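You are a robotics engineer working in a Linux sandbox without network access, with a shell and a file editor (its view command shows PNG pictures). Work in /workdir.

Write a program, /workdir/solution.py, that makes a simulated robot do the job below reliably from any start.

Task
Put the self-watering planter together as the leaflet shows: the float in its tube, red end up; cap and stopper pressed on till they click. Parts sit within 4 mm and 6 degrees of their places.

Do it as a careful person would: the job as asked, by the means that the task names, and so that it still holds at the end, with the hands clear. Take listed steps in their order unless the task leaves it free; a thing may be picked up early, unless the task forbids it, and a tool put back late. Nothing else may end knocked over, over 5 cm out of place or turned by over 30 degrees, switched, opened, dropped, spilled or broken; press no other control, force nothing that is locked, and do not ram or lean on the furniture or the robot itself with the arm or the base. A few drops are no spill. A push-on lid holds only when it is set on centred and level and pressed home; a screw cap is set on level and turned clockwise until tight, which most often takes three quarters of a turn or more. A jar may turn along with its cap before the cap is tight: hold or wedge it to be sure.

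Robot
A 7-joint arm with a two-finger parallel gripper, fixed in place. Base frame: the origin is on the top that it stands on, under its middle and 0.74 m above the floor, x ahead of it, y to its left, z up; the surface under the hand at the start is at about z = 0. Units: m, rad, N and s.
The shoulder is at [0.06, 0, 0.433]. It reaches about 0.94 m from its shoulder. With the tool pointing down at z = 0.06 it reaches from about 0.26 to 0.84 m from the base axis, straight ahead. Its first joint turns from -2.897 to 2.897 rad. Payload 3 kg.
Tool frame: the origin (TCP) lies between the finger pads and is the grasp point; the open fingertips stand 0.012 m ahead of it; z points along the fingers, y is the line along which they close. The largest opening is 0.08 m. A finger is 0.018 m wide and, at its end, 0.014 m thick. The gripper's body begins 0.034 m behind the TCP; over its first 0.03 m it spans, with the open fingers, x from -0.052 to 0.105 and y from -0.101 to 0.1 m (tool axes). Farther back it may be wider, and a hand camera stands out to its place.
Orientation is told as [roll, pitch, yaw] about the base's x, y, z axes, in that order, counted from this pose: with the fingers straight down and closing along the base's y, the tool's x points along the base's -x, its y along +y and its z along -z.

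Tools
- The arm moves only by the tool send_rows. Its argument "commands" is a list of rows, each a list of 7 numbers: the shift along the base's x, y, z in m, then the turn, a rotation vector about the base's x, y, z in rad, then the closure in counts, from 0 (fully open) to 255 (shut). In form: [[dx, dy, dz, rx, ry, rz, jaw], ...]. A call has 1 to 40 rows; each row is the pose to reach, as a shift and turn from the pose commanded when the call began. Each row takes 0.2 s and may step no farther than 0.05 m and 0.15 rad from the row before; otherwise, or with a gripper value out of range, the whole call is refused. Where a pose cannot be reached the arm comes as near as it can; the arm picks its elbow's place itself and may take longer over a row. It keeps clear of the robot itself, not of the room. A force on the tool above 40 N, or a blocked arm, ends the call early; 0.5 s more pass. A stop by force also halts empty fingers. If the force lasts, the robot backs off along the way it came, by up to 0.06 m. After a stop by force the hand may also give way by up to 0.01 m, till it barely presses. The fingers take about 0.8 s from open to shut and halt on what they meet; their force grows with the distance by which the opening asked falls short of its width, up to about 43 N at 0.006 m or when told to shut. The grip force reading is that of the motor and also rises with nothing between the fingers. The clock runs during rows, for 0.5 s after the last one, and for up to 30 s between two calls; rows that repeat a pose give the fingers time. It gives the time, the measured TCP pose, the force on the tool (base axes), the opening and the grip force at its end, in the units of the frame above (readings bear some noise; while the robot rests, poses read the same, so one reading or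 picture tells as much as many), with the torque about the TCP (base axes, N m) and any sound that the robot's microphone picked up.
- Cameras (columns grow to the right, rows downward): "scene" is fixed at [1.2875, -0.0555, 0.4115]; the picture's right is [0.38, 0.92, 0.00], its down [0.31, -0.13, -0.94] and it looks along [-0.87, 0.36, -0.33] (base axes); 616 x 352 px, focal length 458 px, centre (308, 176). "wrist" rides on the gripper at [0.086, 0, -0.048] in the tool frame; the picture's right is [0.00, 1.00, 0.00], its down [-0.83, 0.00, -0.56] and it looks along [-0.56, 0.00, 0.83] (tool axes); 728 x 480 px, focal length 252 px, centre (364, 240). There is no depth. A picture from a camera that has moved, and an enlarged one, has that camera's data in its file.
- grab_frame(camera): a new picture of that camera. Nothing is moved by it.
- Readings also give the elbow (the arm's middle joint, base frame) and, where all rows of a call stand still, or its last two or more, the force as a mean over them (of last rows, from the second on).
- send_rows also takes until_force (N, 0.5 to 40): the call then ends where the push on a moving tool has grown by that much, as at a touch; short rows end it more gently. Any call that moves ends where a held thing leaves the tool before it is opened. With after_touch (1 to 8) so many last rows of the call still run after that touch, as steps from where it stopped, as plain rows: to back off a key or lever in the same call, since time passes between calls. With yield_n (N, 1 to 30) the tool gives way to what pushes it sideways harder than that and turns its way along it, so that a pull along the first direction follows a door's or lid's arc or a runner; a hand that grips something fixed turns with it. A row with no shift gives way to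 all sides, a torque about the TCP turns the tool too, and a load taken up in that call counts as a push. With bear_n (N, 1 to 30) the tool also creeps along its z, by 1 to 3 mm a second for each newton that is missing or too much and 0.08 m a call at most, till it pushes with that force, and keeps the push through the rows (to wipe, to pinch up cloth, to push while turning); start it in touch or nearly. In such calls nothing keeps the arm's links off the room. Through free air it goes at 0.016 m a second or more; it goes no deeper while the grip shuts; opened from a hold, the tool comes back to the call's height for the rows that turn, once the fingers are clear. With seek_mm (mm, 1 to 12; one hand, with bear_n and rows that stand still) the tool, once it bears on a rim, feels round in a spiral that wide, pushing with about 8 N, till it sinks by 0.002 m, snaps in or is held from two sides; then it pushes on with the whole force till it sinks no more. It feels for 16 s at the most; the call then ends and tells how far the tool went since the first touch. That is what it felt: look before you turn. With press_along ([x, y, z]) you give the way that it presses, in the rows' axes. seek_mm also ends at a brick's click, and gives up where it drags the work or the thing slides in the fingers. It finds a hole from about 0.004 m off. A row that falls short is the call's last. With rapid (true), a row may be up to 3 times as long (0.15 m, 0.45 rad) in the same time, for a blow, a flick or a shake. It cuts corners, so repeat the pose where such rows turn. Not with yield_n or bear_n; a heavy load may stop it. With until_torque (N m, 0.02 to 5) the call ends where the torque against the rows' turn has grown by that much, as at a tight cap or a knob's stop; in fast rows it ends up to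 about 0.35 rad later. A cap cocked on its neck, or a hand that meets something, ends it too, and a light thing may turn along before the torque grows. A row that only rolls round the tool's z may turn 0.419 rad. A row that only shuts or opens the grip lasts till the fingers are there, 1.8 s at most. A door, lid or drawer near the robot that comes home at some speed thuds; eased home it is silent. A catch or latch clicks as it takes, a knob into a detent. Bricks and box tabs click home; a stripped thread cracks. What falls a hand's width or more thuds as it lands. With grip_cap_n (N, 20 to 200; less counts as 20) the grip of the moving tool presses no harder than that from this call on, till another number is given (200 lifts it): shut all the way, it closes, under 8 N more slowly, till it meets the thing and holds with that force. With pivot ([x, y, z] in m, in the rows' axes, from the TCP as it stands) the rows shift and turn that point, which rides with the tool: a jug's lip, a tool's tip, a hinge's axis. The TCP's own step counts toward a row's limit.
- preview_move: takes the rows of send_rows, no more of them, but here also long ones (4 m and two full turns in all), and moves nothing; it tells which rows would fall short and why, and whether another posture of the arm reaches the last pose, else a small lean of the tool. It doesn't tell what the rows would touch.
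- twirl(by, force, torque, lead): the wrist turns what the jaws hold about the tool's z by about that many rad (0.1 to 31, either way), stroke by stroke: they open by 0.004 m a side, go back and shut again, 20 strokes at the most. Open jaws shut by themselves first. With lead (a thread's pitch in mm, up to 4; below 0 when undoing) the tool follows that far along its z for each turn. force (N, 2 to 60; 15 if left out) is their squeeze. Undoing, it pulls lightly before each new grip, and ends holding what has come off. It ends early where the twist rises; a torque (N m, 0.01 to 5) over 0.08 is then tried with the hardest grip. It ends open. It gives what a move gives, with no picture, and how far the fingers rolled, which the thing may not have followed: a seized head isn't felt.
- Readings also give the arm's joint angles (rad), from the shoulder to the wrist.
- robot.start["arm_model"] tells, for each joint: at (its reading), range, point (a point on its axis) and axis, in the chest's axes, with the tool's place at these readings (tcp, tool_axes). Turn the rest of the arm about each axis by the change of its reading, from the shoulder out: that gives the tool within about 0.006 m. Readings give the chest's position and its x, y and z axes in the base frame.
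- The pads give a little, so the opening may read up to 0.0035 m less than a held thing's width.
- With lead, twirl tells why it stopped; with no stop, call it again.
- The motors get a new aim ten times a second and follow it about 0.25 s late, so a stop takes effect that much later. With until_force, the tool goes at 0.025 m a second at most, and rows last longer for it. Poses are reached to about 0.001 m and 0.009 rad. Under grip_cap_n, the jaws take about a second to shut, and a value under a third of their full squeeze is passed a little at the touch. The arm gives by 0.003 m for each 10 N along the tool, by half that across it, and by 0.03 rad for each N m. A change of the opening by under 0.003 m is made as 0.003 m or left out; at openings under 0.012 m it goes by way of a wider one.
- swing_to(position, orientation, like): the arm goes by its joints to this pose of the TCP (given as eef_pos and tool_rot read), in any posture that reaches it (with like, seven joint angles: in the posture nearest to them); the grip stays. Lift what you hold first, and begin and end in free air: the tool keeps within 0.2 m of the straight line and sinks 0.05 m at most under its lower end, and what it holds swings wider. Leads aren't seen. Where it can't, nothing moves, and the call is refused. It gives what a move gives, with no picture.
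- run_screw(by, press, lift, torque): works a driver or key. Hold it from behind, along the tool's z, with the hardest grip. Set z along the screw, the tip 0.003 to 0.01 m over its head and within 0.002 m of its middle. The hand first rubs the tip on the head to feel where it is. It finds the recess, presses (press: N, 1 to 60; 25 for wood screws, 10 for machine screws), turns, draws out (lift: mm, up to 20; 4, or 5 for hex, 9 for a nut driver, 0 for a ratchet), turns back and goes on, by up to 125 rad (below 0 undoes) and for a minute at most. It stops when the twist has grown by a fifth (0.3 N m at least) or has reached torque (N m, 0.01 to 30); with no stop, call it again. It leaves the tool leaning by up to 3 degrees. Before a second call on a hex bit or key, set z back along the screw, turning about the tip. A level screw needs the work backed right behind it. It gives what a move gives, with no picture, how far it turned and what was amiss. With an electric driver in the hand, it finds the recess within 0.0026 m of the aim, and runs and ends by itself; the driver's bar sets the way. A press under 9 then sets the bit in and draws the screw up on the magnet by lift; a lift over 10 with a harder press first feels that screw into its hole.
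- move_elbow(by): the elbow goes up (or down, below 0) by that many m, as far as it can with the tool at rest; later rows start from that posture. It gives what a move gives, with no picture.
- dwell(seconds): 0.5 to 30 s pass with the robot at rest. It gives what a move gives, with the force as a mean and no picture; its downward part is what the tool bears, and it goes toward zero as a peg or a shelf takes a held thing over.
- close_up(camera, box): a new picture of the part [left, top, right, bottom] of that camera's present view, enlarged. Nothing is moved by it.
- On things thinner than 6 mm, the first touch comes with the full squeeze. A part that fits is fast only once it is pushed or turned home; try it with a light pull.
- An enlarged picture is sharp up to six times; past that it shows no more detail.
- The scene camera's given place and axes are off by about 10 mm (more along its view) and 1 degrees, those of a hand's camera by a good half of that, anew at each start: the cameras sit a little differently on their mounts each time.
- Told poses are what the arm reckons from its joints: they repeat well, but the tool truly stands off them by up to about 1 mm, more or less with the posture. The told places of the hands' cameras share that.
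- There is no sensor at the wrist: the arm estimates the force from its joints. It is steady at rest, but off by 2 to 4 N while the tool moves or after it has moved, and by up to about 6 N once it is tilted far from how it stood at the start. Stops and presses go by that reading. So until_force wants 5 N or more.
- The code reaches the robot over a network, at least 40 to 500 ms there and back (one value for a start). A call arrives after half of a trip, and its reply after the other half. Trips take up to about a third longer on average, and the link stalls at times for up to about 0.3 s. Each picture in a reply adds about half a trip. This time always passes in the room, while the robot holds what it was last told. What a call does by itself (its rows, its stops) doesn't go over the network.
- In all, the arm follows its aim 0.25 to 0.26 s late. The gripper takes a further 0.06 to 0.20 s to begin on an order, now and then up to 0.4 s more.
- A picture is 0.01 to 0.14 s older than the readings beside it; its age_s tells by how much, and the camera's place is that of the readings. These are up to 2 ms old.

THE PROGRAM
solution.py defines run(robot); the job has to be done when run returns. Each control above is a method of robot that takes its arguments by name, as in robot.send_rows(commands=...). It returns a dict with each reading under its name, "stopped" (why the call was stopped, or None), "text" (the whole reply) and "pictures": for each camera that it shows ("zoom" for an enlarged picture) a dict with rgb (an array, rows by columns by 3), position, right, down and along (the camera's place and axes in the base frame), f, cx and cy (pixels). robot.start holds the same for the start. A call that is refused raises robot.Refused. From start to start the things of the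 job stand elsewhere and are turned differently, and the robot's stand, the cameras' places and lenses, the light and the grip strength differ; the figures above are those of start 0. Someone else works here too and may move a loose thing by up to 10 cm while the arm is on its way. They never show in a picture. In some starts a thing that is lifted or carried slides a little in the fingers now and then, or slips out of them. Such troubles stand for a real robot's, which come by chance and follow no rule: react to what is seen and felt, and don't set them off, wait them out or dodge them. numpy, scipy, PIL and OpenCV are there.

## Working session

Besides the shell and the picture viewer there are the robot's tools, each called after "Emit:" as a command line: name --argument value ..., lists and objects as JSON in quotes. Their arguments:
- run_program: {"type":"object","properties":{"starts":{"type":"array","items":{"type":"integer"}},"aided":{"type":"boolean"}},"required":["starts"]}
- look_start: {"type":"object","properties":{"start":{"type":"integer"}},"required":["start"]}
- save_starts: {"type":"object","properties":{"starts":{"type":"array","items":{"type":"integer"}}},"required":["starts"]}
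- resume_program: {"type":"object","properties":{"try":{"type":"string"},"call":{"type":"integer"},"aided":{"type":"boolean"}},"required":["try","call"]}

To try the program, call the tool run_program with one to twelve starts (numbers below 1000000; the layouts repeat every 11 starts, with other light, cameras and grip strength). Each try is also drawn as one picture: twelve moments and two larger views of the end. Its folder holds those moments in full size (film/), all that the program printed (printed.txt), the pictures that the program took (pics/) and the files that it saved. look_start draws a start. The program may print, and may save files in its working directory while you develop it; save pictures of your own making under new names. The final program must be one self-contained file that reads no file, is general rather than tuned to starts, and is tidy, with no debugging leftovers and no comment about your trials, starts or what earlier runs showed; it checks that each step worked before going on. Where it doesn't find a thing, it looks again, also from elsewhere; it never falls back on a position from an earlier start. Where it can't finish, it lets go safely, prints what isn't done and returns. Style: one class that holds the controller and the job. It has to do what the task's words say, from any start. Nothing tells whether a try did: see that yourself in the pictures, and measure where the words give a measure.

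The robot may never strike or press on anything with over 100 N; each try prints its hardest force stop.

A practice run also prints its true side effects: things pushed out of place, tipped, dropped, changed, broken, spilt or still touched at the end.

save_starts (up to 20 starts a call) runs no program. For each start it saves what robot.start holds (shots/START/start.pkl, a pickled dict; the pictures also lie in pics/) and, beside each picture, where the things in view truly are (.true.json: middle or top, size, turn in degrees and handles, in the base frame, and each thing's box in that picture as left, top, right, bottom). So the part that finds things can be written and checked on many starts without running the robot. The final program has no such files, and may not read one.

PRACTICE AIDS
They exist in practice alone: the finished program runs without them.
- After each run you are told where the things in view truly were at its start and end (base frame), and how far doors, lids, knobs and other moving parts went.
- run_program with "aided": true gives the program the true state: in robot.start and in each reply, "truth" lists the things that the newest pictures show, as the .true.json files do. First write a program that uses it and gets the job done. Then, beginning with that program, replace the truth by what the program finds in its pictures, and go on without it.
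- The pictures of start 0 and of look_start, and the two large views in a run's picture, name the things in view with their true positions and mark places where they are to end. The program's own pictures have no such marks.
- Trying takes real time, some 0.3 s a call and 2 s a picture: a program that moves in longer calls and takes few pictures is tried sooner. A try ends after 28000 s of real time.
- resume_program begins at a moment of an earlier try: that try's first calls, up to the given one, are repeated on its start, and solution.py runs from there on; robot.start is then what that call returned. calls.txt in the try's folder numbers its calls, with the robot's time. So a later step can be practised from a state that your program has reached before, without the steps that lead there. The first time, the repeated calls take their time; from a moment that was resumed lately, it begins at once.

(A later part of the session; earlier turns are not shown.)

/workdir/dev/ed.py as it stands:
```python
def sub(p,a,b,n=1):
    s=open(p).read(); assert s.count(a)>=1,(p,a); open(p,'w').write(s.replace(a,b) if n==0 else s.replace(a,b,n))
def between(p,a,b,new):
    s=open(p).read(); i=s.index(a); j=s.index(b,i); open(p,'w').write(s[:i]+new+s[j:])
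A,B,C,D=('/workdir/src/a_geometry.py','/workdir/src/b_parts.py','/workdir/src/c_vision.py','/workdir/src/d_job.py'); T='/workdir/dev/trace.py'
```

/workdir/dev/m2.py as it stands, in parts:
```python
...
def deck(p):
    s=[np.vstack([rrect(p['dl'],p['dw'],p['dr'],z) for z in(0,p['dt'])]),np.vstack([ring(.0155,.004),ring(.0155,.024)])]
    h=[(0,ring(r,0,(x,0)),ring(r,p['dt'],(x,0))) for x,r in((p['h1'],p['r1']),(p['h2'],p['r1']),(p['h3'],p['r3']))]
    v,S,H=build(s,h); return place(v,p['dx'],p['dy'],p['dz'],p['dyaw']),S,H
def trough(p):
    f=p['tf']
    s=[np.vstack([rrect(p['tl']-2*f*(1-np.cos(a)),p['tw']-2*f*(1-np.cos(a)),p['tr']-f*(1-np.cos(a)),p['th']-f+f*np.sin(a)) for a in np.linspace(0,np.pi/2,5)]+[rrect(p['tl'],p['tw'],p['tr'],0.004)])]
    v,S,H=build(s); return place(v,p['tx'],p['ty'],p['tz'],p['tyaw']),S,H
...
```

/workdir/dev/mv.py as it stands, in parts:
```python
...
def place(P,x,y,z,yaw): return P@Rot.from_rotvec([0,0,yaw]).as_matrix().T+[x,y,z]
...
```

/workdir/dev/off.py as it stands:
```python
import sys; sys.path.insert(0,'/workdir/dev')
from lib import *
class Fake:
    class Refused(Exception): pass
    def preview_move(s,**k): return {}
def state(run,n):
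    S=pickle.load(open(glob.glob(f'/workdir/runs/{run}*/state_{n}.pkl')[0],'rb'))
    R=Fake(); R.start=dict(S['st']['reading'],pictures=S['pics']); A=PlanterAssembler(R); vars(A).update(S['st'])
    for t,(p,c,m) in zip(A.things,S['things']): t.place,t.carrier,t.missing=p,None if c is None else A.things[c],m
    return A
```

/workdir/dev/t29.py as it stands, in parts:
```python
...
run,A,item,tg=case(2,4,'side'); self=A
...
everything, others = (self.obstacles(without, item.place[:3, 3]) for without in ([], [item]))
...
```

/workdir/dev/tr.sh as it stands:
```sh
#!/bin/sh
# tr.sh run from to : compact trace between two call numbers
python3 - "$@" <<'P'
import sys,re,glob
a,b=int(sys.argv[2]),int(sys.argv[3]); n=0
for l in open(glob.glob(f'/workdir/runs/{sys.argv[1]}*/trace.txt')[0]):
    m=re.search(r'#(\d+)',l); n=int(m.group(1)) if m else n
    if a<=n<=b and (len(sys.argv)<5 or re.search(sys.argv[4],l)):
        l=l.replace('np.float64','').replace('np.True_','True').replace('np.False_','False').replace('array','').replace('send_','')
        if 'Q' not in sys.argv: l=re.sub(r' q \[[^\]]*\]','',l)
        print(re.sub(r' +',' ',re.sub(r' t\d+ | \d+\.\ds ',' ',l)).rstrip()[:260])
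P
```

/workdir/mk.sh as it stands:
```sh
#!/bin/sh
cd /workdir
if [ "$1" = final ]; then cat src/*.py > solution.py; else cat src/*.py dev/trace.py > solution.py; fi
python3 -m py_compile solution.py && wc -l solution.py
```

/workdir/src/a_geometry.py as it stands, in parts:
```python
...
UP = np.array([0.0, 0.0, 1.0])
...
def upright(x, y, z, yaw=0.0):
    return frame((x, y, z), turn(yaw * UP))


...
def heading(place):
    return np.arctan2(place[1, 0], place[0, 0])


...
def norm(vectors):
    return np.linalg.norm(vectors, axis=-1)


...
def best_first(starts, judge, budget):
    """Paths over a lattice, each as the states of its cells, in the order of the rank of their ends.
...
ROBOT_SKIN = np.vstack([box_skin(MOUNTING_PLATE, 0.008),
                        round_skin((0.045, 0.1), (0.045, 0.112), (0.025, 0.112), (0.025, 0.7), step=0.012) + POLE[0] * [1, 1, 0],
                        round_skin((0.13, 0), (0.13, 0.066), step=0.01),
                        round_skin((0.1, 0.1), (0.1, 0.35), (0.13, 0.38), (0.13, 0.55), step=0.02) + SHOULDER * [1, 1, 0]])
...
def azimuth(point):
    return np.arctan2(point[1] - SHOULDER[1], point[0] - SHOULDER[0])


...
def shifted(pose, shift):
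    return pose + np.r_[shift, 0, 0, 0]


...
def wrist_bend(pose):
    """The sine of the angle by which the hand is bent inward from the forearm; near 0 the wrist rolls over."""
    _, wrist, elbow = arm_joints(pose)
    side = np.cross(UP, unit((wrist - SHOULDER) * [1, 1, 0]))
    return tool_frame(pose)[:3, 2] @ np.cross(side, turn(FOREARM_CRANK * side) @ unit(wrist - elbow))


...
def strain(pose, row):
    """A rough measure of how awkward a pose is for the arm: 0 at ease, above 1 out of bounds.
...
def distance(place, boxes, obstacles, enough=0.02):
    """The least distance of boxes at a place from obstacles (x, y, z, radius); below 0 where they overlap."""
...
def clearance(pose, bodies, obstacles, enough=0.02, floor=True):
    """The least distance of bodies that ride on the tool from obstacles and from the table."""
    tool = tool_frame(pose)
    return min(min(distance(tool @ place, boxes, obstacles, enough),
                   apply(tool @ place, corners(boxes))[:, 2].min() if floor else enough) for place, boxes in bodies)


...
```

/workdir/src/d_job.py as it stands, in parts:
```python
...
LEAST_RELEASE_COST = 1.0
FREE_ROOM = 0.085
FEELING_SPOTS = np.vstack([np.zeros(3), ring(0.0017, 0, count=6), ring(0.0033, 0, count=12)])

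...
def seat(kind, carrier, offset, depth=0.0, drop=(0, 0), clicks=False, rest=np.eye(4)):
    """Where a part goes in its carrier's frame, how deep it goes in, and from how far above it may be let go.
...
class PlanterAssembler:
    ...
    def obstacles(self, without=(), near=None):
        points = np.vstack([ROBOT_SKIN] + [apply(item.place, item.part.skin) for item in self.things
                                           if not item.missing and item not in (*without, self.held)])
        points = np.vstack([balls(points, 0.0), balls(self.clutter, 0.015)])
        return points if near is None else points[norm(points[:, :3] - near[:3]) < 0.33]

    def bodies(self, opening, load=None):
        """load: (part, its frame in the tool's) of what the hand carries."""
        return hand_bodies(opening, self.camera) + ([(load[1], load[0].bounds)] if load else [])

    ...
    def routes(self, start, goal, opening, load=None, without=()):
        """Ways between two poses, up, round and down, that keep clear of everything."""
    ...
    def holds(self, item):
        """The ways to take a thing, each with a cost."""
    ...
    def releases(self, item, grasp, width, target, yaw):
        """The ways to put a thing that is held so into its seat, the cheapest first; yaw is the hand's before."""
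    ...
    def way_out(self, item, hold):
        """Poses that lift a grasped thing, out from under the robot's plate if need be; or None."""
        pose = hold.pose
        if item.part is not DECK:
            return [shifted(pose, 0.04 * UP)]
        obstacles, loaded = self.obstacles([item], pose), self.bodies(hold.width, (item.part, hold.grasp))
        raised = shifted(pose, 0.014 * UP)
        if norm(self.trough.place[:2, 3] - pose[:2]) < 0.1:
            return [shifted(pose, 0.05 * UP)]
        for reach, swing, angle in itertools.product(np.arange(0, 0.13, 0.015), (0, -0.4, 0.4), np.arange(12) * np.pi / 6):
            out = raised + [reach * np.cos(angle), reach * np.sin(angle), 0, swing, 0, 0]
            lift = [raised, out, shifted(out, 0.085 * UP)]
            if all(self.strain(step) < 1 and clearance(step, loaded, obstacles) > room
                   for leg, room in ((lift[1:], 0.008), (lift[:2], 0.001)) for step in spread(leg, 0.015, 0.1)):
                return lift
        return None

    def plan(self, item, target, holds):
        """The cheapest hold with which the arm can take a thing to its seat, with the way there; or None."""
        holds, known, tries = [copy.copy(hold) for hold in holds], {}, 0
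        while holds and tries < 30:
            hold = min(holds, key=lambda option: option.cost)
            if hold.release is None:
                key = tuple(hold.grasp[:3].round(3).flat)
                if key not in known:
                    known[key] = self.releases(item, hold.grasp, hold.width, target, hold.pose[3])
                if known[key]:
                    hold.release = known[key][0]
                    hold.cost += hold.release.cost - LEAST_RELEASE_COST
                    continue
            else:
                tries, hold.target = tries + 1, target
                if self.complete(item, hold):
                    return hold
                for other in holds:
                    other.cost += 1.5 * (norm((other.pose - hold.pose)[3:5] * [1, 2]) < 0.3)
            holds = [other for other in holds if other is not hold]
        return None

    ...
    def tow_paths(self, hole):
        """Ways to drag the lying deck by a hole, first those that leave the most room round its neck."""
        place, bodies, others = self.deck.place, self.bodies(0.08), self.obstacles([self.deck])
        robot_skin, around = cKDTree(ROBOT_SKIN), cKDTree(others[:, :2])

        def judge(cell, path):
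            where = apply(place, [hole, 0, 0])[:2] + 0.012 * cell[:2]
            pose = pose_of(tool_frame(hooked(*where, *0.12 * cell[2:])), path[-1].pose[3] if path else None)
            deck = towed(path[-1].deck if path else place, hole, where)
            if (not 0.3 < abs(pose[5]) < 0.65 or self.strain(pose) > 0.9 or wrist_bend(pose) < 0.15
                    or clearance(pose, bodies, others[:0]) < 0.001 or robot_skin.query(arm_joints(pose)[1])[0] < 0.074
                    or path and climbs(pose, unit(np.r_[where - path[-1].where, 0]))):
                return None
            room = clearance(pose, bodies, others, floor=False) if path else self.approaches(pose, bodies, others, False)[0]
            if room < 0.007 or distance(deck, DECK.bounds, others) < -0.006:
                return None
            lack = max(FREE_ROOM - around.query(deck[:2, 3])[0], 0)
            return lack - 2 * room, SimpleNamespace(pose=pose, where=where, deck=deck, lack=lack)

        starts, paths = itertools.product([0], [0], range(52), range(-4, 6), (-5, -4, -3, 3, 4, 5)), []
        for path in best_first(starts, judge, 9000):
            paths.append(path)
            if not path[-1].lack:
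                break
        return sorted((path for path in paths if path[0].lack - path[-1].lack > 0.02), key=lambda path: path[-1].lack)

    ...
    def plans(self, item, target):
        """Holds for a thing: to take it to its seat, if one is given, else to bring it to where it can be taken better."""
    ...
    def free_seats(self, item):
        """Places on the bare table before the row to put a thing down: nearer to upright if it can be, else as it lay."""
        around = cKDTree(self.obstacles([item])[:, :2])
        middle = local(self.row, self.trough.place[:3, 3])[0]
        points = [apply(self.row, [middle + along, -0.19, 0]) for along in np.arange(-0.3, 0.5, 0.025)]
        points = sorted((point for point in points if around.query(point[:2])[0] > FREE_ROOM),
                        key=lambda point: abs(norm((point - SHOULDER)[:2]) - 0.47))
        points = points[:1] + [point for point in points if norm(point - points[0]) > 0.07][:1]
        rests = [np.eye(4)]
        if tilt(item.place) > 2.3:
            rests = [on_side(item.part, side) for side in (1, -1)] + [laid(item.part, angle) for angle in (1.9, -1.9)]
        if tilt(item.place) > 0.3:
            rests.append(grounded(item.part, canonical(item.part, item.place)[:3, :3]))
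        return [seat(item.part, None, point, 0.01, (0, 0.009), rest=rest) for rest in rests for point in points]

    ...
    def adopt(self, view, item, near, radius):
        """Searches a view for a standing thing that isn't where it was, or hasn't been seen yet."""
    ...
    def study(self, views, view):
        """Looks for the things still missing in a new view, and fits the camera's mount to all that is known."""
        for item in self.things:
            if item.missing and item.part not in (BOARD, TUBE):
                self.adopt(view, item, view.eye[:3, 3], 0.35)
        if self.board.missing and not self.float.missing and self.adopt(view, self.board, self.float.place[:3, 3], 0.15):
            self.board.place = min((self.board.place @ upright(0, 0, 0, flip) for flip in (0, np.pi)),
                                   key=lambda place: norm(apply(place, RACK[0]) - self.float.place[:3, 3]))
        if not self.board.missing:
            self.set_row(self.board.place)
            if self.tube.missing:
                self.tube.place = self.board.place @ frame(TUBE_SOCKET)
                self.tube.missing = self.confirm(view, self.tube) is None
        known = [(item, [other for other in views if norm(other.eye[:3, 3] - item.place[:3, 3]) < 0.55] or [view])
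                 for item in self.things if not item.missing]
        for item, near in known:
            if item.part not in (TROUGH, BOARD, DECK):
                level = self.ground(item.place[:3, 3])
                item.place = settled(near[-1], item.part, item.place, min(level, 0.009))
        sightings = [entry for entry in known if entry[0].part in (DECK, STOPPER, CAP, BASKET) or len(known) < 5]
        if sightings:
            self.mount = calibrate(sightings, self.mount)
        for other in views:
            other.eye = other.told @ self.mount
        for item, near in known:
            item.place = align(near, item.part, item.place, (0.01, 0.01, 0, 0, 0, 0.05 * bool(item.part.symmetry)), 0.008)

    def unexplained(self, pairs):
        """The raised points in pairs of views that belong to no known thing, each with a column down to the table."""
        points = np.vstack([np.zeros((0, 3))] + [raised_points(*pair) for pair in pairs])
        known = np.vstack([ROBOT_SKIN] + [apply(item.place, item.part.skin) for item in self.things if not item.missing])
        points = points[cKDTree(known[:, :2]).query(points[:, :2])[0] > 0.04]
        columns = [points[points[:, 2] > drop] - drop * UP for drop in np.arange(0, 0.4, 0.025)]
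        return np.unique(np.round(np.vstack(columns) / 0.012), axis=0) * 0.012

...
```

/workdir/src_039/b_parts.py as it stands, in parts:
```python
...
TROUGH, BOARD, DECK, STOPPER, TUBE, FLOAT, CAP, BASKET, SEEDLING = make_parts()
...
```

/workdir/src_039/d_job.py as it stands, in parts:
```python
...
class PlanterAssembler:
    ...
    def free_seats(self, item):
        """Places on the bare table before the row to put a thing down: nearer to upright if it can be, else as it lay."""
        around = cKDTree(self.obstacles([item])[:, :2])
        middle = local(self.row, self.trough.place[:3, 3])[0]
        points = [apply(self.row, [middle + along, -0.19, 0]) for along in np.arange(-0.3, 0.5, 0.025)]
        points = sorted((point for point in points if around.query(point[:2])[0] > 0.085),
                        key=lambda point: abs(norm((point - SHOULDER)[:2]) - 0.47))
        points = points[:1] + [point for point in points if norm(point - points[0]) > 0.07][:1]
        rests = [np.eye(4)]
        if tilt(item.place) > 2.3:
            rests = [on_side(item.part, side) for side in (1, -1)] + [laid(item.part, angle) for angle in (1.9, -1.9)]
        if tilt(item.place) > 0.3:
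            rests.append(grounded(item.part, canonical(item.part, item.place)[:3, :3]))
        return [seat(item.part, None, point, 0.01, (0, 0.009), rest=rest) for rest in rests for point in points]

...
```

```bash
cd /workdir/dev; cat > t50.py <<'E'
from off import *
import time,sys
np.set_printoptions(precision=2,suppress=True,linewidth=200)
for run in sys.argv[1:]:
    n=min(int(p.split('_')[-1][:-4]) for p in glob.glob(f'/workdir/runs/{run}/state_*.pkl'))
    A=state(run,n); target=seat(DECK, A.trough, (0, 0, 0.058), 0.012)
    print(run,n)
    for k in range(4):
        t=time.process_time()
        h=next(filter(None,A.plans(A.deck,target)),None)
        print('  deck',A.deck.place[:2,3],round(heading(A.deck.place),2),'%.0fs'%(time.process_time()-t),end=' ')
        if h is None: print('none'); break
        if h.target is None:
            print('tow',h.spot[0],h.pose,'->',h.lift[-1],len(h.lift)); A.deck.place=h.trail[-1]; A.pose=shifted(h.lift[-1],0.065*h.way)
        else: print('hold',round(h.cost,1),h.pose,'bend',round(wrist_bend(h.pose),2),'lift',(np.array(h.lift)-h.pose)[:,:4].tolist() and np.round(h.lift[-1]-h.pose,2),'rel',h.release.pose, bool(h.target.carrier)); break
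E
(python3 t50.py 039_start30 033_start29 033_start25 > /tmp/o1 2>&1 &  python3 t50.py 033_start34 033_start28 039_start74 > /tmp/o2 2>&1; wait); cat /tmp/o1 /tmp/o2
```

```text
039_start30 31
  deck [-0.23  0.2 ] 1.14 27s tow 0.108 [-0.21  0.27  0.04  2.52  0.48  0.48] -> [-0.24  0.34  0.04  2.4   0.    0.48] 20
  deck [-0.23  0.26] 1.46 12s tow 0.056 [-0.2   0.28  0.04  0.24  0.48 -0.6 ] -> [-0.16  0.31  0.03  0.24  0.24 -0.36] 13
  deck [-0.2  0.3] 1.19 136s none
033_start29 26
  deck [0.01 0.28] 0.12 7s hold 1.9 [ 0.01  0.28  0.02  4.44 -0.12  0.  ] bend -0.22 lift [0.01 0.01 0.1  0.   0.   0.  ] rel [ 0.31  0.27  0.08  4.1  -0.12  0.  ] True
033_start25 27
  deck [0.11 0.27] -0.32 7s hold 3.2 [0.11 0.27 0.02 1.64 0.68 0.  ] bend 0.58 lift [0.01 0.01 0.1  0.   0.   0.  ] rel [0.43 0.29 0.08 2.03 0.68 0.  ] True
033_start34 26
  deck [0.01 0.3 ] 0.42 7s hold 1.6 [0.01 0.3  0.02 4.35 0.   0.  ] bend -0.35 lift [ 0.    0.02  0.1  -0.4   0.    0.  ] rel [0.31 0.27 0.08 3.95 0.   0.  ] True
033_start28 28
  deck [0.01 0.28] 0.29 8s hold 1.7 [0.01 0.28 0.02 4.47 0.   0.  ] bend -0.41 lift [0.   0.03 0.1  0.   0.   0.  ] rel [0.3  0.3  0.08 4.   0.   0.  ] True
039_start74 31
  deck [-0.23  0.2 ] 1.15 25s tow 0.108 [-0.15  0.27  0.04  0.6   0.48 -0.6 ] -> [-0.15  0.34  0.04  0.36 -0.12 -0.48] 21
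  deck [-0.2   0.28] 1.2 4s hold 4.3 [-0.2   0.28  0.02  1.2   0.55 -0.  ] bend 0.34 lift [-0.03  0.02  0.1  -0.4   0.    0.  ] rel [ 0.02  0.45  0.08  0.49  0.55 -0.  ] True
```

```bash
cd /workdir/dev; cat > t51.py <<'E'
from off import *
import time,sys
from collections import Counter
np.set_printoptions(precision=2,suppress=True,linewidth=200)
A=state('039_start30',31); target=seat(DECK, A.trough, (0, 0, 0.058), 0.012)
A.pose=np.array([-0.16,0.31,0.1,0.24,0.24,-0.36])
c=A.clutter; 
for p in [(-0.2,0.3,1.19),(-0.2,0.28,1.2),(-0.23,0.26,1.46),(-0.2,0.265,1.15)]:
    A.deck.place=upright(p[0],p[1],0,p[2]); H=sorted(A.holds(A.deck),key=lambda h:h.cost)
    print(p,len(H),'deck room',distance(A.deck.place,DECK.bounds,A.obstacles([A.deck])))
    for h in H[:8]:
        rel=A.releases(A.deck,h.grasp,h.width,target,h.pose[3]); lift=A.way_out(A.deck,h)
        on=lift and rel and next(A.routes(lift[-1],rel[0].hover,h.width,(DECK,h.grasp),[A.deck]),None)
        print('   %.1f'%h.cost,h.pose[3:],'rel',len(rel),'lift',lift and lift[-1]-h.pose,'on',bool(on),'to',bool(next(A.routes(A.pose,h.hover,h.opening),None)))
import matplotlib; matplotlib.use('Agg')
E
sed -i '$d' t51.py; time python3 t51.py
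python3 - <<'E'
from off import *
A=state('039_start30',31)
im=np.full((800,800,3),255,np.uint8)
def px(p): return (int((p[0]+0.55)*1000),int((0.75-p[1])*1000))
O=A.obstacles()
for p in O[np.argsort(O[:,2])]:
    cv2.circle(im,px(p),max(1,int(p[3]*1000)),(int(255-min(p[2],.25)*1000),100,int(min(p[2],.25)*1000)),1)
cv2.imwrite('../v/a.png',im)
E
```

```text
(-0.2, 0.3, 1.19) 100 deck room 0.007690097786468528
   3.3 [0.67 0.68 0.  ] rel 1 lift None on False to True
   3.3 [0.8  0.68 0.  ] rel 1 lift None on False to True
   3.4 [0.8  0.55 0.  ] rel 1 lift None on False to True
   3.4 [ 0.93  0.68 -0.  ] rel 1 lift None on False to True
   3.5 [0.93 0.55 0.  ] rel 1 lift None on False to True
   3.6 [0.67 0.68 0.  ] rel 1 lift None on False to True
   3.6 [1.06 0.55 0.  ] rel 1 lift None on False to True
   3.6 [0.8  0.68 0.  ] rel 1 lift None on False to True
(-0.2, 0.28, 1.2) 70 deck room 0.013362822158890855
   3.5 [0.94 0.68 0.  ] rel 1 lift None on False to True
   3.6 [ 1.07  0.68 -0.  ] rel 1 lift None on False to True
   3.7 [0.94 0.55 0.  ] rel 1 lift None on False to True
   3.8 [0.94 0.68 0.  ] rel 1 lift None on False to True
   3.8 [ 1.07  0.55 -0.  ] rel 1 lift None on False to True
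   3.9 [ 1.07  0.68 -0.  ] rel 1 lift None on False to True
   4.0 [1.2  0.55 0.  ] rel 1 lift None on False to True
   4.0 [1.2  0.68 0.  ] rel 1 lift None on False to True
(-0.23, 0.26, 1.46) 0 deck room 0.018500865415401822
(-0.2, 0.265, 1.15) 40 deck room 0.017335258719723818
   3.8 [1.15 0.68 0.  ] rel 1 lift None on False to True
   4.1 [1.15 0.68 0.  ] rel 1 lift None on False to True
   4.2 [1.15 0.55 0.  ] rel 1 lift None on False to True
   4.3 [1.28 0.68 0.  ] rel 1 lift [-0.01  0.03  0.1  -0.4   0.    0.  ] on True to True
   4.4 [1.15 0.55 0.  ] rel 1 lift None on False to True
   4.5 [1.02 0.68 0.  ] rel 1 lift None on False to True
   4.6 [1.28 0.68 0.  ] rel 1 lift [-0.01  0.03  0.1  -0.4   0.    0.  ] on True to True
   4.8 [1.02 0.68 0.  ] rel 1 lift None on False to True
real	0m33.939s
user	0m33.560s
sys	0m0.136s
```

View /workdir/v/a.png

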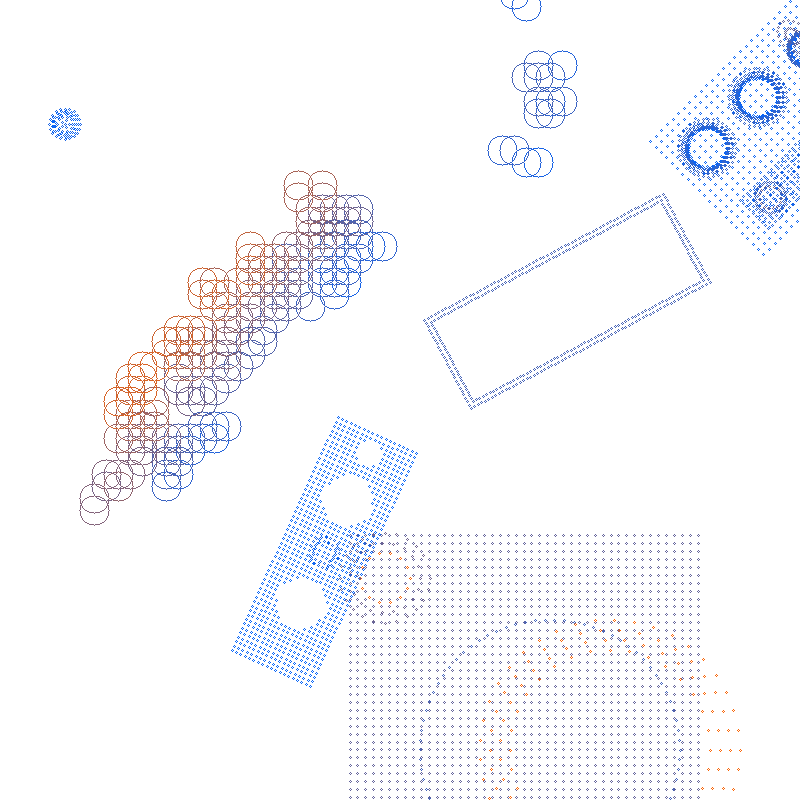

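```bash
cd /workdir/dev; cat > t52.py <<'E'
from off import *
np.set_printoptions(precision=3,suppress=True,linewidth=200)
A=state('039_start30',31); target=seat(DECK, A.trough, (0, 0, 0.058), 0.012)
A.pose=np.array([-0.16,0.31,0.1,0.24,0.24,-0.36])
A.deck.place=upright(-0.2,0.3,0,1.19); H=sorted(A.holds(A.deck),key=lambda h:h.cost)
ob=A.obstacles([A.deck])
for h in H[:1]+H[6:7]:
  print(h.pose)
  for d in ([0,0,0.014],[-0.015,0,0.014],[-0.015,0,0.05],[-0.015,0,0.1],[0,0.015,0.014],[0,0.015,0.05],[0,0.015,0.1],[0,0.03,0.014],[0,0.03,0.1]):
    p=shifted(h.pose,d); B=A.bodies(h.width,(DECK,h.grasp))
    print('  ',d,round(A.strain(p),2),[round(clearance(p,[b],ob,floor=False),3) for b in B],round(clearance(p,B,ob[:0]),4))
E
python3 t52.py
```

```text
[-0.2    0.3    0.022  0.666  0.68   0.   ]
   [0, 0, 0.014] 0.24 [np.float64(0.01), np.float64(0.02), np.float64(0.02), np.float64(0.001)] 0.019
   [-0.015, 0, 0.014] 0.35 [np.float64(0.01), np.float64(0.02), np.float64(0.02), np.float64(0.008)] 0.019
   [-0.015, 0, 0.05] 0.35 [np.float64(0.009), np.float64(0.02), np.float64(0.02), np.float64(0.003)] 0.02
   [-0.015, 0, 0.1] 0.35 [np.float64(0.02), np.float64(0.02), np.float64(0.02), np.float64(0.006)] 0.02
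   [0, 0.015, 0.014] 0.21 [np.float64(0.009), np.float64(0.02), np.float64(0.02), np.float64(-0.004)] 0.019
   [0, 0.015, 0.05] 0.21 [np.float64(0.02), np.float64(0.02), np.float64(0.02), np.float64(-0.006)] 0.02
   [0, 0.015, 0.1] 0.21 [np.float64(0.02), np.float64(0.02), np.float64(0.02), np.float64(-0.002)] 0.02
   [0, 0.03, 0.014] 0.17 [np.float64(-0.003), np.float64(0.02), np.float64(0.02), np.float64(-0.006)] 0.019
   [0, 0.03, 0.1] 0.17 [np.float64(0.02), np.float64(0.02), np.float64(0.02), np.float64(0.004)] 0.02
[-0.2    0.3    0.022  1.059  0.55   0.   ]
   [0, 0, 0.014] 0.49 [np.float64(0.013), np.float64(0.02), np.float64(0.02), np.float64(0.001)] 0.019
   [-0.015, 0, 0.014] 0.58 [np.float64(-0.0), np.float64(0.02), np.float64(0.02), np.float64(0.008)] 0.019
   [-0.015, 0, 0.05] 0.58 [np.float64(0.006), np.float64(0.02), np.float64(0.02), np.float64(0.003)] 0.02
   [-0.015, 0, 0.1] 0.58 [np.float64(0.02), np.float64(0.02), np.float64(0.02), np.float64(0.006)] 0.02
   [0, 0.015, 0.014] 0.45 [np.float64(0.003), np.float64(0.02), np.float64(0.02), np.float64(-0.004)] 0.019
   [0, 0.015, 0.05] 0.45 [np.float64(0.006), np.float64(0.02), np.float64(0.02), np.float64(-0.006)] 0.02
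   [0, 0.015, 0.1] 0.45 [np.float64(0.02), np.float64(0.02), np.float64(0.02), np.float64(-0.002)] 0.02
   [0, 0.03, 0.014] 0.41 [np.float64(-0.005), np.float64(0.02), np.float64(0.02), np.float64(-0.006)] 0.019
   [0, 0.03, 0.1] 0.41 [np.float64(0.02), np.float64(0.02), np.float64(0.02), np.float64(0.004)] 0.02
```

```bash
cd /workdir; python3 - <<'E'
exec(open('dev/ed.py').read())
between(D,'''        obstacles, loaded = self.obstacles([item], pose), self.bodies(hold.width''','    def plan(self, item','''        if norm(self.trough.place[:2, 3] - pose[:2]) < 0.1:
            return [shifted(pose, 0.05 * UP)]
        obstacles, loaded = self.obstacles([item], pose), self.bodies(hold.width, (item.part, hold.grasp))

        def judge(cell, path):
            step = pose + np.r_[cell * [0.01, 0.01, 0.014, 0.08], 0, 0]
            room = clearance(step, loaded, obstacles, 0.012) if cell[2] > 0 and self.strain(step) < 1 else 0
            return (-step[2] - 4 * room, step) if room > (0.004 if path else 0.001) else None

        return next((path for path in best_first([(0, 0, 1, 0)], judge, 900) if path[-1][2] > pose[2] + 0.09), None)

''')
sub(D,'''            if room < 0.007 or distance(deck, DECK.bounds, others) < -0.006:
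                return None
            lack = max(FREE_ROOM - around.query(deck[:2, 3])[0], 0)
''','''            if room < 0.007 or distance(deck, DECK.bounds, others) < tight:
                return None
            lack = max(0.075 - around.query(deck[:2, 3])[0], 0) + 0.3 * max(abs(azimuth(deck[:2, 3])) - 2.3, 0)
''')
sub(D,'''        robot_skin, around = cKDTree(ROBOT_SKIN), cKDTree(others[:, :2])
''','''        robot_skin, around = cKDTree(ROBOT_SKIN), cKDTree(others[:, :2])
        tight = distance(place, DECK.bounds, others, 0.012) - 0.004
''')
sub(D,'first those that leave the most room round its neck.','first those that leave its neck in the open and in reach.')
sub(D,"around.query(point[:2])[0] > FREE_ROOM","around.query(point[:2])[0] > 0.085")
sub(D,"FREE_ROOM = 0.085\n","")
E
./mk.sh; cd dev; sed -i "s/'lift',(np.*-h.pose,2),/'lift',len(h.lift),np.round(h.lift[-1]-h.pose,2),/" t50.py
(python3 t50.py 039_start30 033_start29 033_start25 037_start41 > /tmp/o1 2>&1 &  python3 t50.py 033_start34 033_start28 039_start74 039_start195 > /tmp/o2 2>&1; wait); cat /tmp/o1 /tmp/o2
```

```text
2089 solution.py
039_start30 31
  deck [-0.23  0.2 ] 1.14 25s tow 0.108 [-0.22  0.28  0.04  2.16  0.48  0.48] -> [-0.22  0.34  0.03  2.52  0.24  0.36] 26
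  deck [-0.21  0.27] 1.39 2s hold 4.1 [-0.21  0.27  0.02  1.    0.68 -0.  ] bend 0.3 lift 13 [-0.01  0.02  0.1  -0.24  0.    0.  ] rel [ 0.02  0.45  0.08  0.09  0.68 -0.  ] True
033_start29 26
  deck [0.01 0.28] 0.12 7s hold 1.9 [ 0.01  0.28  0.02  4.44 -0.12  0.  ] bend -0.22 lift 8 [0.   0.01 0.1  0.   0.   0.  ] rel [ 0.31  0.27  0.08  4.1  -0.12  0.  ] True
033_start25 27
  deck [0.11 0.27] -0.32 7s hold 3.2 [0.11 0.27 0.02 1.64 0.68 0.  ] bend 0.58 lift 9 [0.   0.02 0.1  0.   0.   0.  ] rel [0.43 0.29 0.08 2.03 0.68 0.  ] True
037_start41 30
  deck [-0.22  0.2 ] 1.15 25s tow 0.108 [-0.15  0.27  0.04  0.6   0.48 -0.6 ] -> [-0.16  0.35  0.03  0.24 -0.12 -0.36] 21
  deck [-0.2   0.29] 1.28 8s hold 4.6 [-0.2   0.29  0.02  1.28  0.55  0.  ] bend 0.4 lift 17 [-0.02  0.    0.1  -0.32  0.    0.  ] rel [ 0.02  0.45  0.08  0.49  0.55 -0.  ] True
033_start34 26
  deck [0.01 0.3 ] 0.42 8s hold 1.6 [0.01 0.3  0.02 4.35 0.   0.  ] bend -0.35 lift 9 [ 0.    0.01  0.1  -0.08  0.    0.  ] rel [0.31 0.27 0.08 3.95 0.   0.  ] True
033_start28 28
  deck [0.01 0.28] 0.29 8s hold 1.7 [0.01 0.28 0.02 4.47 0.   0.  ] bend -0.41 lift 10 [ 0.    0.02  0.1  -0.08  0.    0.  ] rel [0.3  0.3  0.08 4.   0.   0.  ] True
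039_start74 31
  deck [-0.23  0.2 ] 1.15 23s tow 0.108 [-0.15  0.27  0.04  0.6   0.48 -0.6 ] -> [-0.15  0.34  0.04  0.36 -0.12 -0.48] 23
  deck [-0.2   0.28] 1.19 3s hold 3.7 [-0.2   0.28  0.02  0.93  0.68 -0.  ] bend 0.26 lift 14 [-0.03  0.01  0.1  -0.08  0.    0.  ] rel [ 0.02  0.45  0.08  0.23  0.68 -0.  ] True
039_start195 31
  deck [-0.23  0.2 ] 1.14 24s tow 0.108 [-0.15  0.27  0.04  0.6   0.48 -0.6 ] -> [-0.16  0.34  0.03  0.36  0.   -0.36] 18
  deck [-0.2   0.28] 1.26 3s hold 4.2 [-0.2   0.28  0.02  1.13  0.55 -0.  ] bend 0.29 lift 11 [-0.03  0.    0.1  -0.08  0.    0.  ] rel [ 0.01  0.45  0.08  0.36  0.55 -0.  ] True
```

```bash
cd /workdir; python3 - <<'E'
exec(open('dev/ed.py').read())
sub(D,'''                self.adopt(view, item, view.eye[:3, 3], 0.35)
        if self.board.missing''','''                self.adopt(view, item, view.eye[:3, 3], 0.35)
        self.forget_strays()
        if self.board.missing''')
sub(D,'''                 for item in self.things if not item.missing]
        for item, near in known:
            if item.part not''','''                 for item in self.things if not (item.missing or item.carrier or item is self.deck.carrier)]
        for item, near in known:
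            if item.part not''')
sub(D,"        if sightings:\n","        if sightings and not self.deck.carrier:\n")
sub(D,'''    def unexplained(self, pairs):''','''    def forget_strays(self):
        """The small parts come together on one board: a find far from the others is a picture on the leaflet."""
        finds = [item for item in self.things if item.part not in (TROUGH, BOARD, DECK) and not (item.missing or item.carrier)]
        if len(finds) > 2:
            middle = np.median([item.place[:3, 3] for item in finds], 0)
            for item in finds:
                if norm(item.place[:3, 3] - middle) > 0.35:
                    item.place, item.missing = None, True

    def unexplained(self, pairs):''')
E
./mk.sh; cat dev/v.sh; cat dev/s.sh
```

```text
2099 solution.py
#!/bin/sh
# v.sh RUN [from-regex] : trace with preview lists cut
grep -v "off \[" /workdir/runs/$1*/trace.txt | sed -n "/${2:-STEP}/,\$p" | sed 's/ (1 is at the shoulder)//; s/the arm would meet the robot.s body/BODY/; s/send_ //; s/gap 0.0[78][0-9]* //' | cut -c1-${W:-160} | awk '/preview/{n++; if(n>'${N:-2}') next} !/preview/{n=0} {print}'
#!/bin/sh
for r in "$@"; do for d in /workdir/runs/$r*; do n=$(basename $d); echo "== $n"; /workdir/dev/tr.sh $n 0 9999 "^(STEP|DROP|locate|twist|lower|find |find_pl.*False|put|pick.*(aside|False)|between.*False|sight_pl.*False|inspect.*(seedl|False)|plan.*None)|block|limit|left the|REFUS" | sed -E "s/@\[[^]]*\]//; s/tilt0.0\/0//; s/^STEP (#[0-9]+) (.*)/\n\1\2:/; s/^lower #[0-9]+ \((True|False), '[a-z]+', \((\[[^]]*\])\).*/\1\2/; s/^ *(#[0-9]+) .*left the tool.*/\1 LEFT/; s/^(inspect.*), \(\[.*/\1/" | tr -d "'(),"| cut -c1-140 | tr '\n' ' ' | sed -E 's/ +/ /g; s/True//g; s/ #[0-9]+ ([a-z]+) None/ NONE/g; s/(plan NONE )+/noplan /g; s/ locate [0-9] [0-9]+/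 L/g'; echo; cat $d/printed.txt; done; done
```

Emit:
run_program --starts '[30,52,74,195]' --aided true

```text
start 30: the program ran to its end; ended at 604 s after 225 calls; force stops 0; side effects: none; picture: runs/044_start30/film.png
truly, at the start (base frame, m): planter trough middle [0.016, 0.448, 0.035], turned 28.0 degrees; planter deck middle [-0.226, 0.197, 0.012], turned 66.0 degrees; gauge tube middle [0.219, 0.552, 0.061], turned 45.0 degrees; gauge float middle [0.262, 0.594, 0.053], turned 45.0 degrees; net basket middle [0.155, 0.601, 0.032], turned 45.0 degrees; seedling plug middle [0.254, 0.7, 0.056], turned 45.0 degrees; net basket middle [0.206, 0.652, 0.032], turned 45.0 degrees; seedling plug middle [0.299, 0.745, 0.056], turned 45.0 degrees; filler stopper middle [0.353, 0.686, 0.021], turned 45.0 degrees; gauge cap middle [0.307, 0.64, 0.016], turned 45.0 degrees; yellow t-shirt middle [-0.058, 0.66, 0.032], its own corners (two of the hem, then the upper outer ends) [[0.001, 0.608, 0.001], [-0.056, 0.652, 0.001], [-0.024, 0.765, 0.001], [-0.074, 0.567, 0.001]], the middle of its top edge [-0.102, 0.735, 0.005], 20% lying open
truly, at the end (base frame, m): planter trough middle [0.016, 0.449, 0.035], turned 28.0 degrees; planter deck middle [0.016, 0.449, 0.07], turned 28.0 degrees; gauge tube middle [0.111, 0.5, 0.062], turned 44.0 degrees; gauge float middle [0.111, 0.5, 0.058], turned 40.0 degrees; net basket middle [0.066, 0.475, 0.051], turned 117.0 degrees; seedling plug middle [0.066, 0.475, 0.079], turned 28.0 degrees; net basket middle [-0.034, 0.423, 0.051], turned 50.0 degrees; seedling plug middle [-0.033, 0.423, 0.079], turned 80.0 degrees; filler stopper middle [0.016, 0.449, 0.084], turned 36.0 degrees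; gauge cap middle [0.111, 0.5, 0.111], turned 42.0 degrees; yellow t-shirt middle [-0.058, 0.66, 0.032], its own corners (two of the hem, then the upper outer ends) [[0.001, 0.608, 0.001], [-0.056, 0.652, 0.001], [-0.024, 0.765, 0.001], [-0.074, 0.567, 0.001]], the middle of its top edge [-0.102, 0.735, 0.005], 20% lying open; planter leaflet middle [-0.358, 0.409, 0.133], turned 52.0 degrees; seedling board middle [0.251, 0.647, 0.018], turned 45.0 degrees
Not done: a seedling is in its place, but is turned askew.

start 52: the program ran to its end; ended at 590 s after 367 calls; force stops 0; side effects: none; picture: runs/044_start52/film.png
truly, at the start (base frame, m): planter trough middle [0.016, 0.448, 0.035], turned 28.0 degrees; planter deck middle [-0.226, 0.197, 0.012], turned 66.0 degrees; gauge tube middle [0.219, 0.552, 0.061], turned 45.0 degrees; gauge float middle [0.262, 0.594, 0.053], turned 45.0 degrees; net basket middle [0.155, 0.601, 0.032], turned 45.0 degrees; seedling plug middle [0.254, 0.7, 0.056], turned 45.0 degrees; net basket middle [0.206, 0.652, 0.032], turned 45.0 degrees; seedling plug middle [0.299, 0.745, 0.056], turned 45.0 degrees; filler stopper middle [0.353, 0.686, 0.021], turned 45.0 degrees; gauge cap middle [0.307, 0.64, 0.016], turned 45.0 degrees; planter leaflet middle [-0.358, 0.409, 0.133], turned 52.0 degrees; yellow t-shirt middle [-0.058, 0.66, 0.032], its own corners (two of the hem, then the upper outer ends) [[0.001, 0.608, 0.001], [-0.056, 0.652, 0.001], [-0.024, 0.765, 0.001], [-0.074, 0.567, 0.001]], the middle of its top edge [-0.102, 0.735, 0.005], 20% lying open
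truly, at the end (base frame, m): planter trough middle [0.016, 0.448, 0.035], turned 28.0 degrees; planter deck middle [0.017, 0.448, 0.07], turned 28.0 degrees; gauge tube middle [0.114, 0.499, 0.062], turned 44.0 degrees; gauge float middle [0.115, 0.499, 0.058], turned 43.0 degrees; net basket middle [0.066, 0.475, 0.051], turned 81.0 degrees; seedling plug middle [0.066, 0.475, 0.079], turned 28.0 degrees; net basket middle [-0.032, 0.422, 0.051], turned 43.0 degrees; seedling plug middle [-0.032, 0.421, 0.079], turned 79.0 degrees; filler stopper middle [0.017, 0.448, 0.084], turned 35.0 degrees; gauge cap middle [0.114, 0.499, 0.111], turned 44.0 degrees; yellow t-shirt middle [-0.058, 0.66, 0.032], its own corners (two of the hem, then the upper outer ends) [[0.001, 0.608, 0.001], [-0.056, 0.652, 0.001], [-0.024, 0.765, 0.001], [-0.074, 0.567, 0.001]], the middle of its top edge [-0.102, 0.735, 0.005], 20% lying open; planter leaflet middle [-0.358, 0.409, 0.133], turned 52.0 degrees; seedling board middle [0.251, 0.647, 0.018], turned 45.0 degrees
Not done: a seedling is in its place, but is turned askew.

start 74: the program ran to its end; ended at 621 s after 259 calls; force stops 0; side effects: none; picture: runs/044_start74/film.png
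truly, at the start (base frame, m): planter trough middle [0.016, 0.448, 0.035], turned 28.0 degrees; planter deck middle [-0.226, 0.197, 0.012], turned 66.0 degrees; gauge tube middle [0.219, 0.552, 0.061], turned 45.0 degrees; gauge float middle [0.262, 0.594, 0.053], turned 45.0 degrees; net basket middle [0.155, 0.601, 0.032], turned 45.0 degrees; seedling plug middle [0.254, 0.7, 0.056], turned 45.0 degrees; net basket middle [0.206, 0.652, 0.032], turned 45.0 degrees; seedling plug middle [0.299, 0.745, 0.056], turned 45.0 degrees; filler stopper middle [0.353, 0.686, 0.021], turned 45.0 degrees; gauge cap middle [0.307, 0.64, 0.016], turned 45.0 degrees; planter leaflet middle [-0.358, 0.409, 0.133], turned 52.0 degrees; yellow t-shirt middle [-0.058, 0.66, 0.032], its own corners (two of the hem, then the upper outer ends) [[0.001, 0.608, 0.001], [-0.056, 0.652, 0.001], [-0.024, 0.765, 0.001], [-0.074, 0.567, 0.001]], the middle of its top edge [-0.102, 0.735, 0.005], 20% lying open
truly, at the end (base frame, m): planter trough middle [0.016, 0.448, 0.035], turned 28.0 degrees; planter deck middle [0.017, 0.448, 0.07], turned 28.0 degrees; gauge tube middle [0.113, 0.498, 0.062], turned 42.0 degrees; gauge float middle [0.114, 0.498, 0.058], turned 101.0 degrees; net basket middle [0.067, 0.474, 0.051], turned 117.0 degrees; seedling plug middle [0.067, 0.473, 0.079], turned 28.0 degrees; net basket middle [-0.032, 0.421, 0.051], turned 42.0 degrees; seedling plug middle [-0.033, 0.422, 0.079], turned 80.0 degrees; filler stopper middle [0.017, 0.448, 0.084], turned 36.0 degrees; gauge cap middle [0.113, 0.498, 0.111], turned 42.0 degrees; yellow t-shirt middle [-0.058, 0.66, 0.032], its own corners (two of the hem, then the upper outer ends) [[0.001, 0.608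, 0.001], [-0.056, 0.652, 0.001], [-0.024, 0.765, 0.001], [-0.074, 0.567, 0.001]], the middle of its top edge [-0.102, 0.735, 0.005], 20% lying open; planter leaflet middle [-0.358, 0.409, 0.133], turned 52.0 degrees; seedling board middle [0.251, 0.647, 0.018], turned 45.0 degrees
Not done: a seedling is in its place, but is turned askew.

start 195: the program ran to its end; ended at 670 s after 233 calls; force stops 0; side effects: none; picture: runs/044_start195/film.png
truly, at the start (base frame, m): planter trough middle [0.016, 0.448, 0.035], turned 28.0 degrees; planter deck middle [-0.226, 0.197, 0.012], turned 66.0 degrees; gauge tube middle [0.219, 0.552, 0.061], turned 45.0 degrees; gauge float middle [0.262, 0.594, 0.053], turned 45.0 degrees; net basket middle [0.155, 0.601, 0.032], turned 45.0 degrees; seedling plug middle [0.254, 0.7, 0.056], turned 45.0 degrees; net basket middle [0.206, 0.652, 0.032], turned 45.0 degrees; seedling plug middle [0.299, 0.745, 0.056], turned 45.0 degrees; filler stopper middle [0.353, 0.686, 0.021], turned 45.0 degrees; gauge cap middle [0.307, 0.64, 0.016], turned 45.0 degrees; yellow t-shirt middle [-0.058, 0.66, 0.032], its own corners (two of the hem, then the upper outer ends) [[0.001, 0.608, 0.001], [-0.056, 0.652, 0.001], [-0.024, 0.765, 0.001], [-0.074, 0.567, 0.001]], the middle of its top edge [-0.102, 0.735, 0.005], 20% lying open; seedling board middle [0.251, 0.647, 0.018], turned 45.0 degrees; planter leaflet middle [-0.358, 0.409, 0.133], turned 52.0 degrees
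truly, at the end (base frame, m): planter trough middle [0.016, 0.448, 0.035], turned 28.0 degrees; planter deck middle [0.017, 0.449, 0.07], turned 28.0 degrees; gauge tube middle [0.112, 0.499, 0.062], turned 43.0 degrees; gauge float middle [0.113, 0.498, 0.058], turned 42.0 degrees; net basket middle [0.066, 0.475, 0.051], turned 81.0 degrees; seedling plug middle [0.065, 0.475, 0.079], turned 29.0 degrees; net basket middle [-0.034, 0.423, 0.051], turned 42.0 degrees; seedling plug middle [-0.032, 0.422, 0.079], turned 28.0 degrees; filler stopper middle [0.017, 0.449, 0.084], turned 36.0 degrees; gauge cap middle [0.112, 0.499, 0.111], turned 46.0 degrees; yellow t-shirt middle [-0.058, 0.66, 0.032], its own corners (two of the hem, then the upper outer ends) [[0.001, 0.608, 0.001], [-0.056, 0.652, 0.001], [-0.024, 0.765, 0.001], [-0.074, 0.567, 0.001]], the middle of its top edge [-0.102, 0.735, 0.005], 20% lying open; planter leaflet middle [-0.358, 0.409, 0.133], turned 52.0 degrees; seedling board middle [0.251, 0.647, 0.018], turned 45.0 degrees
```

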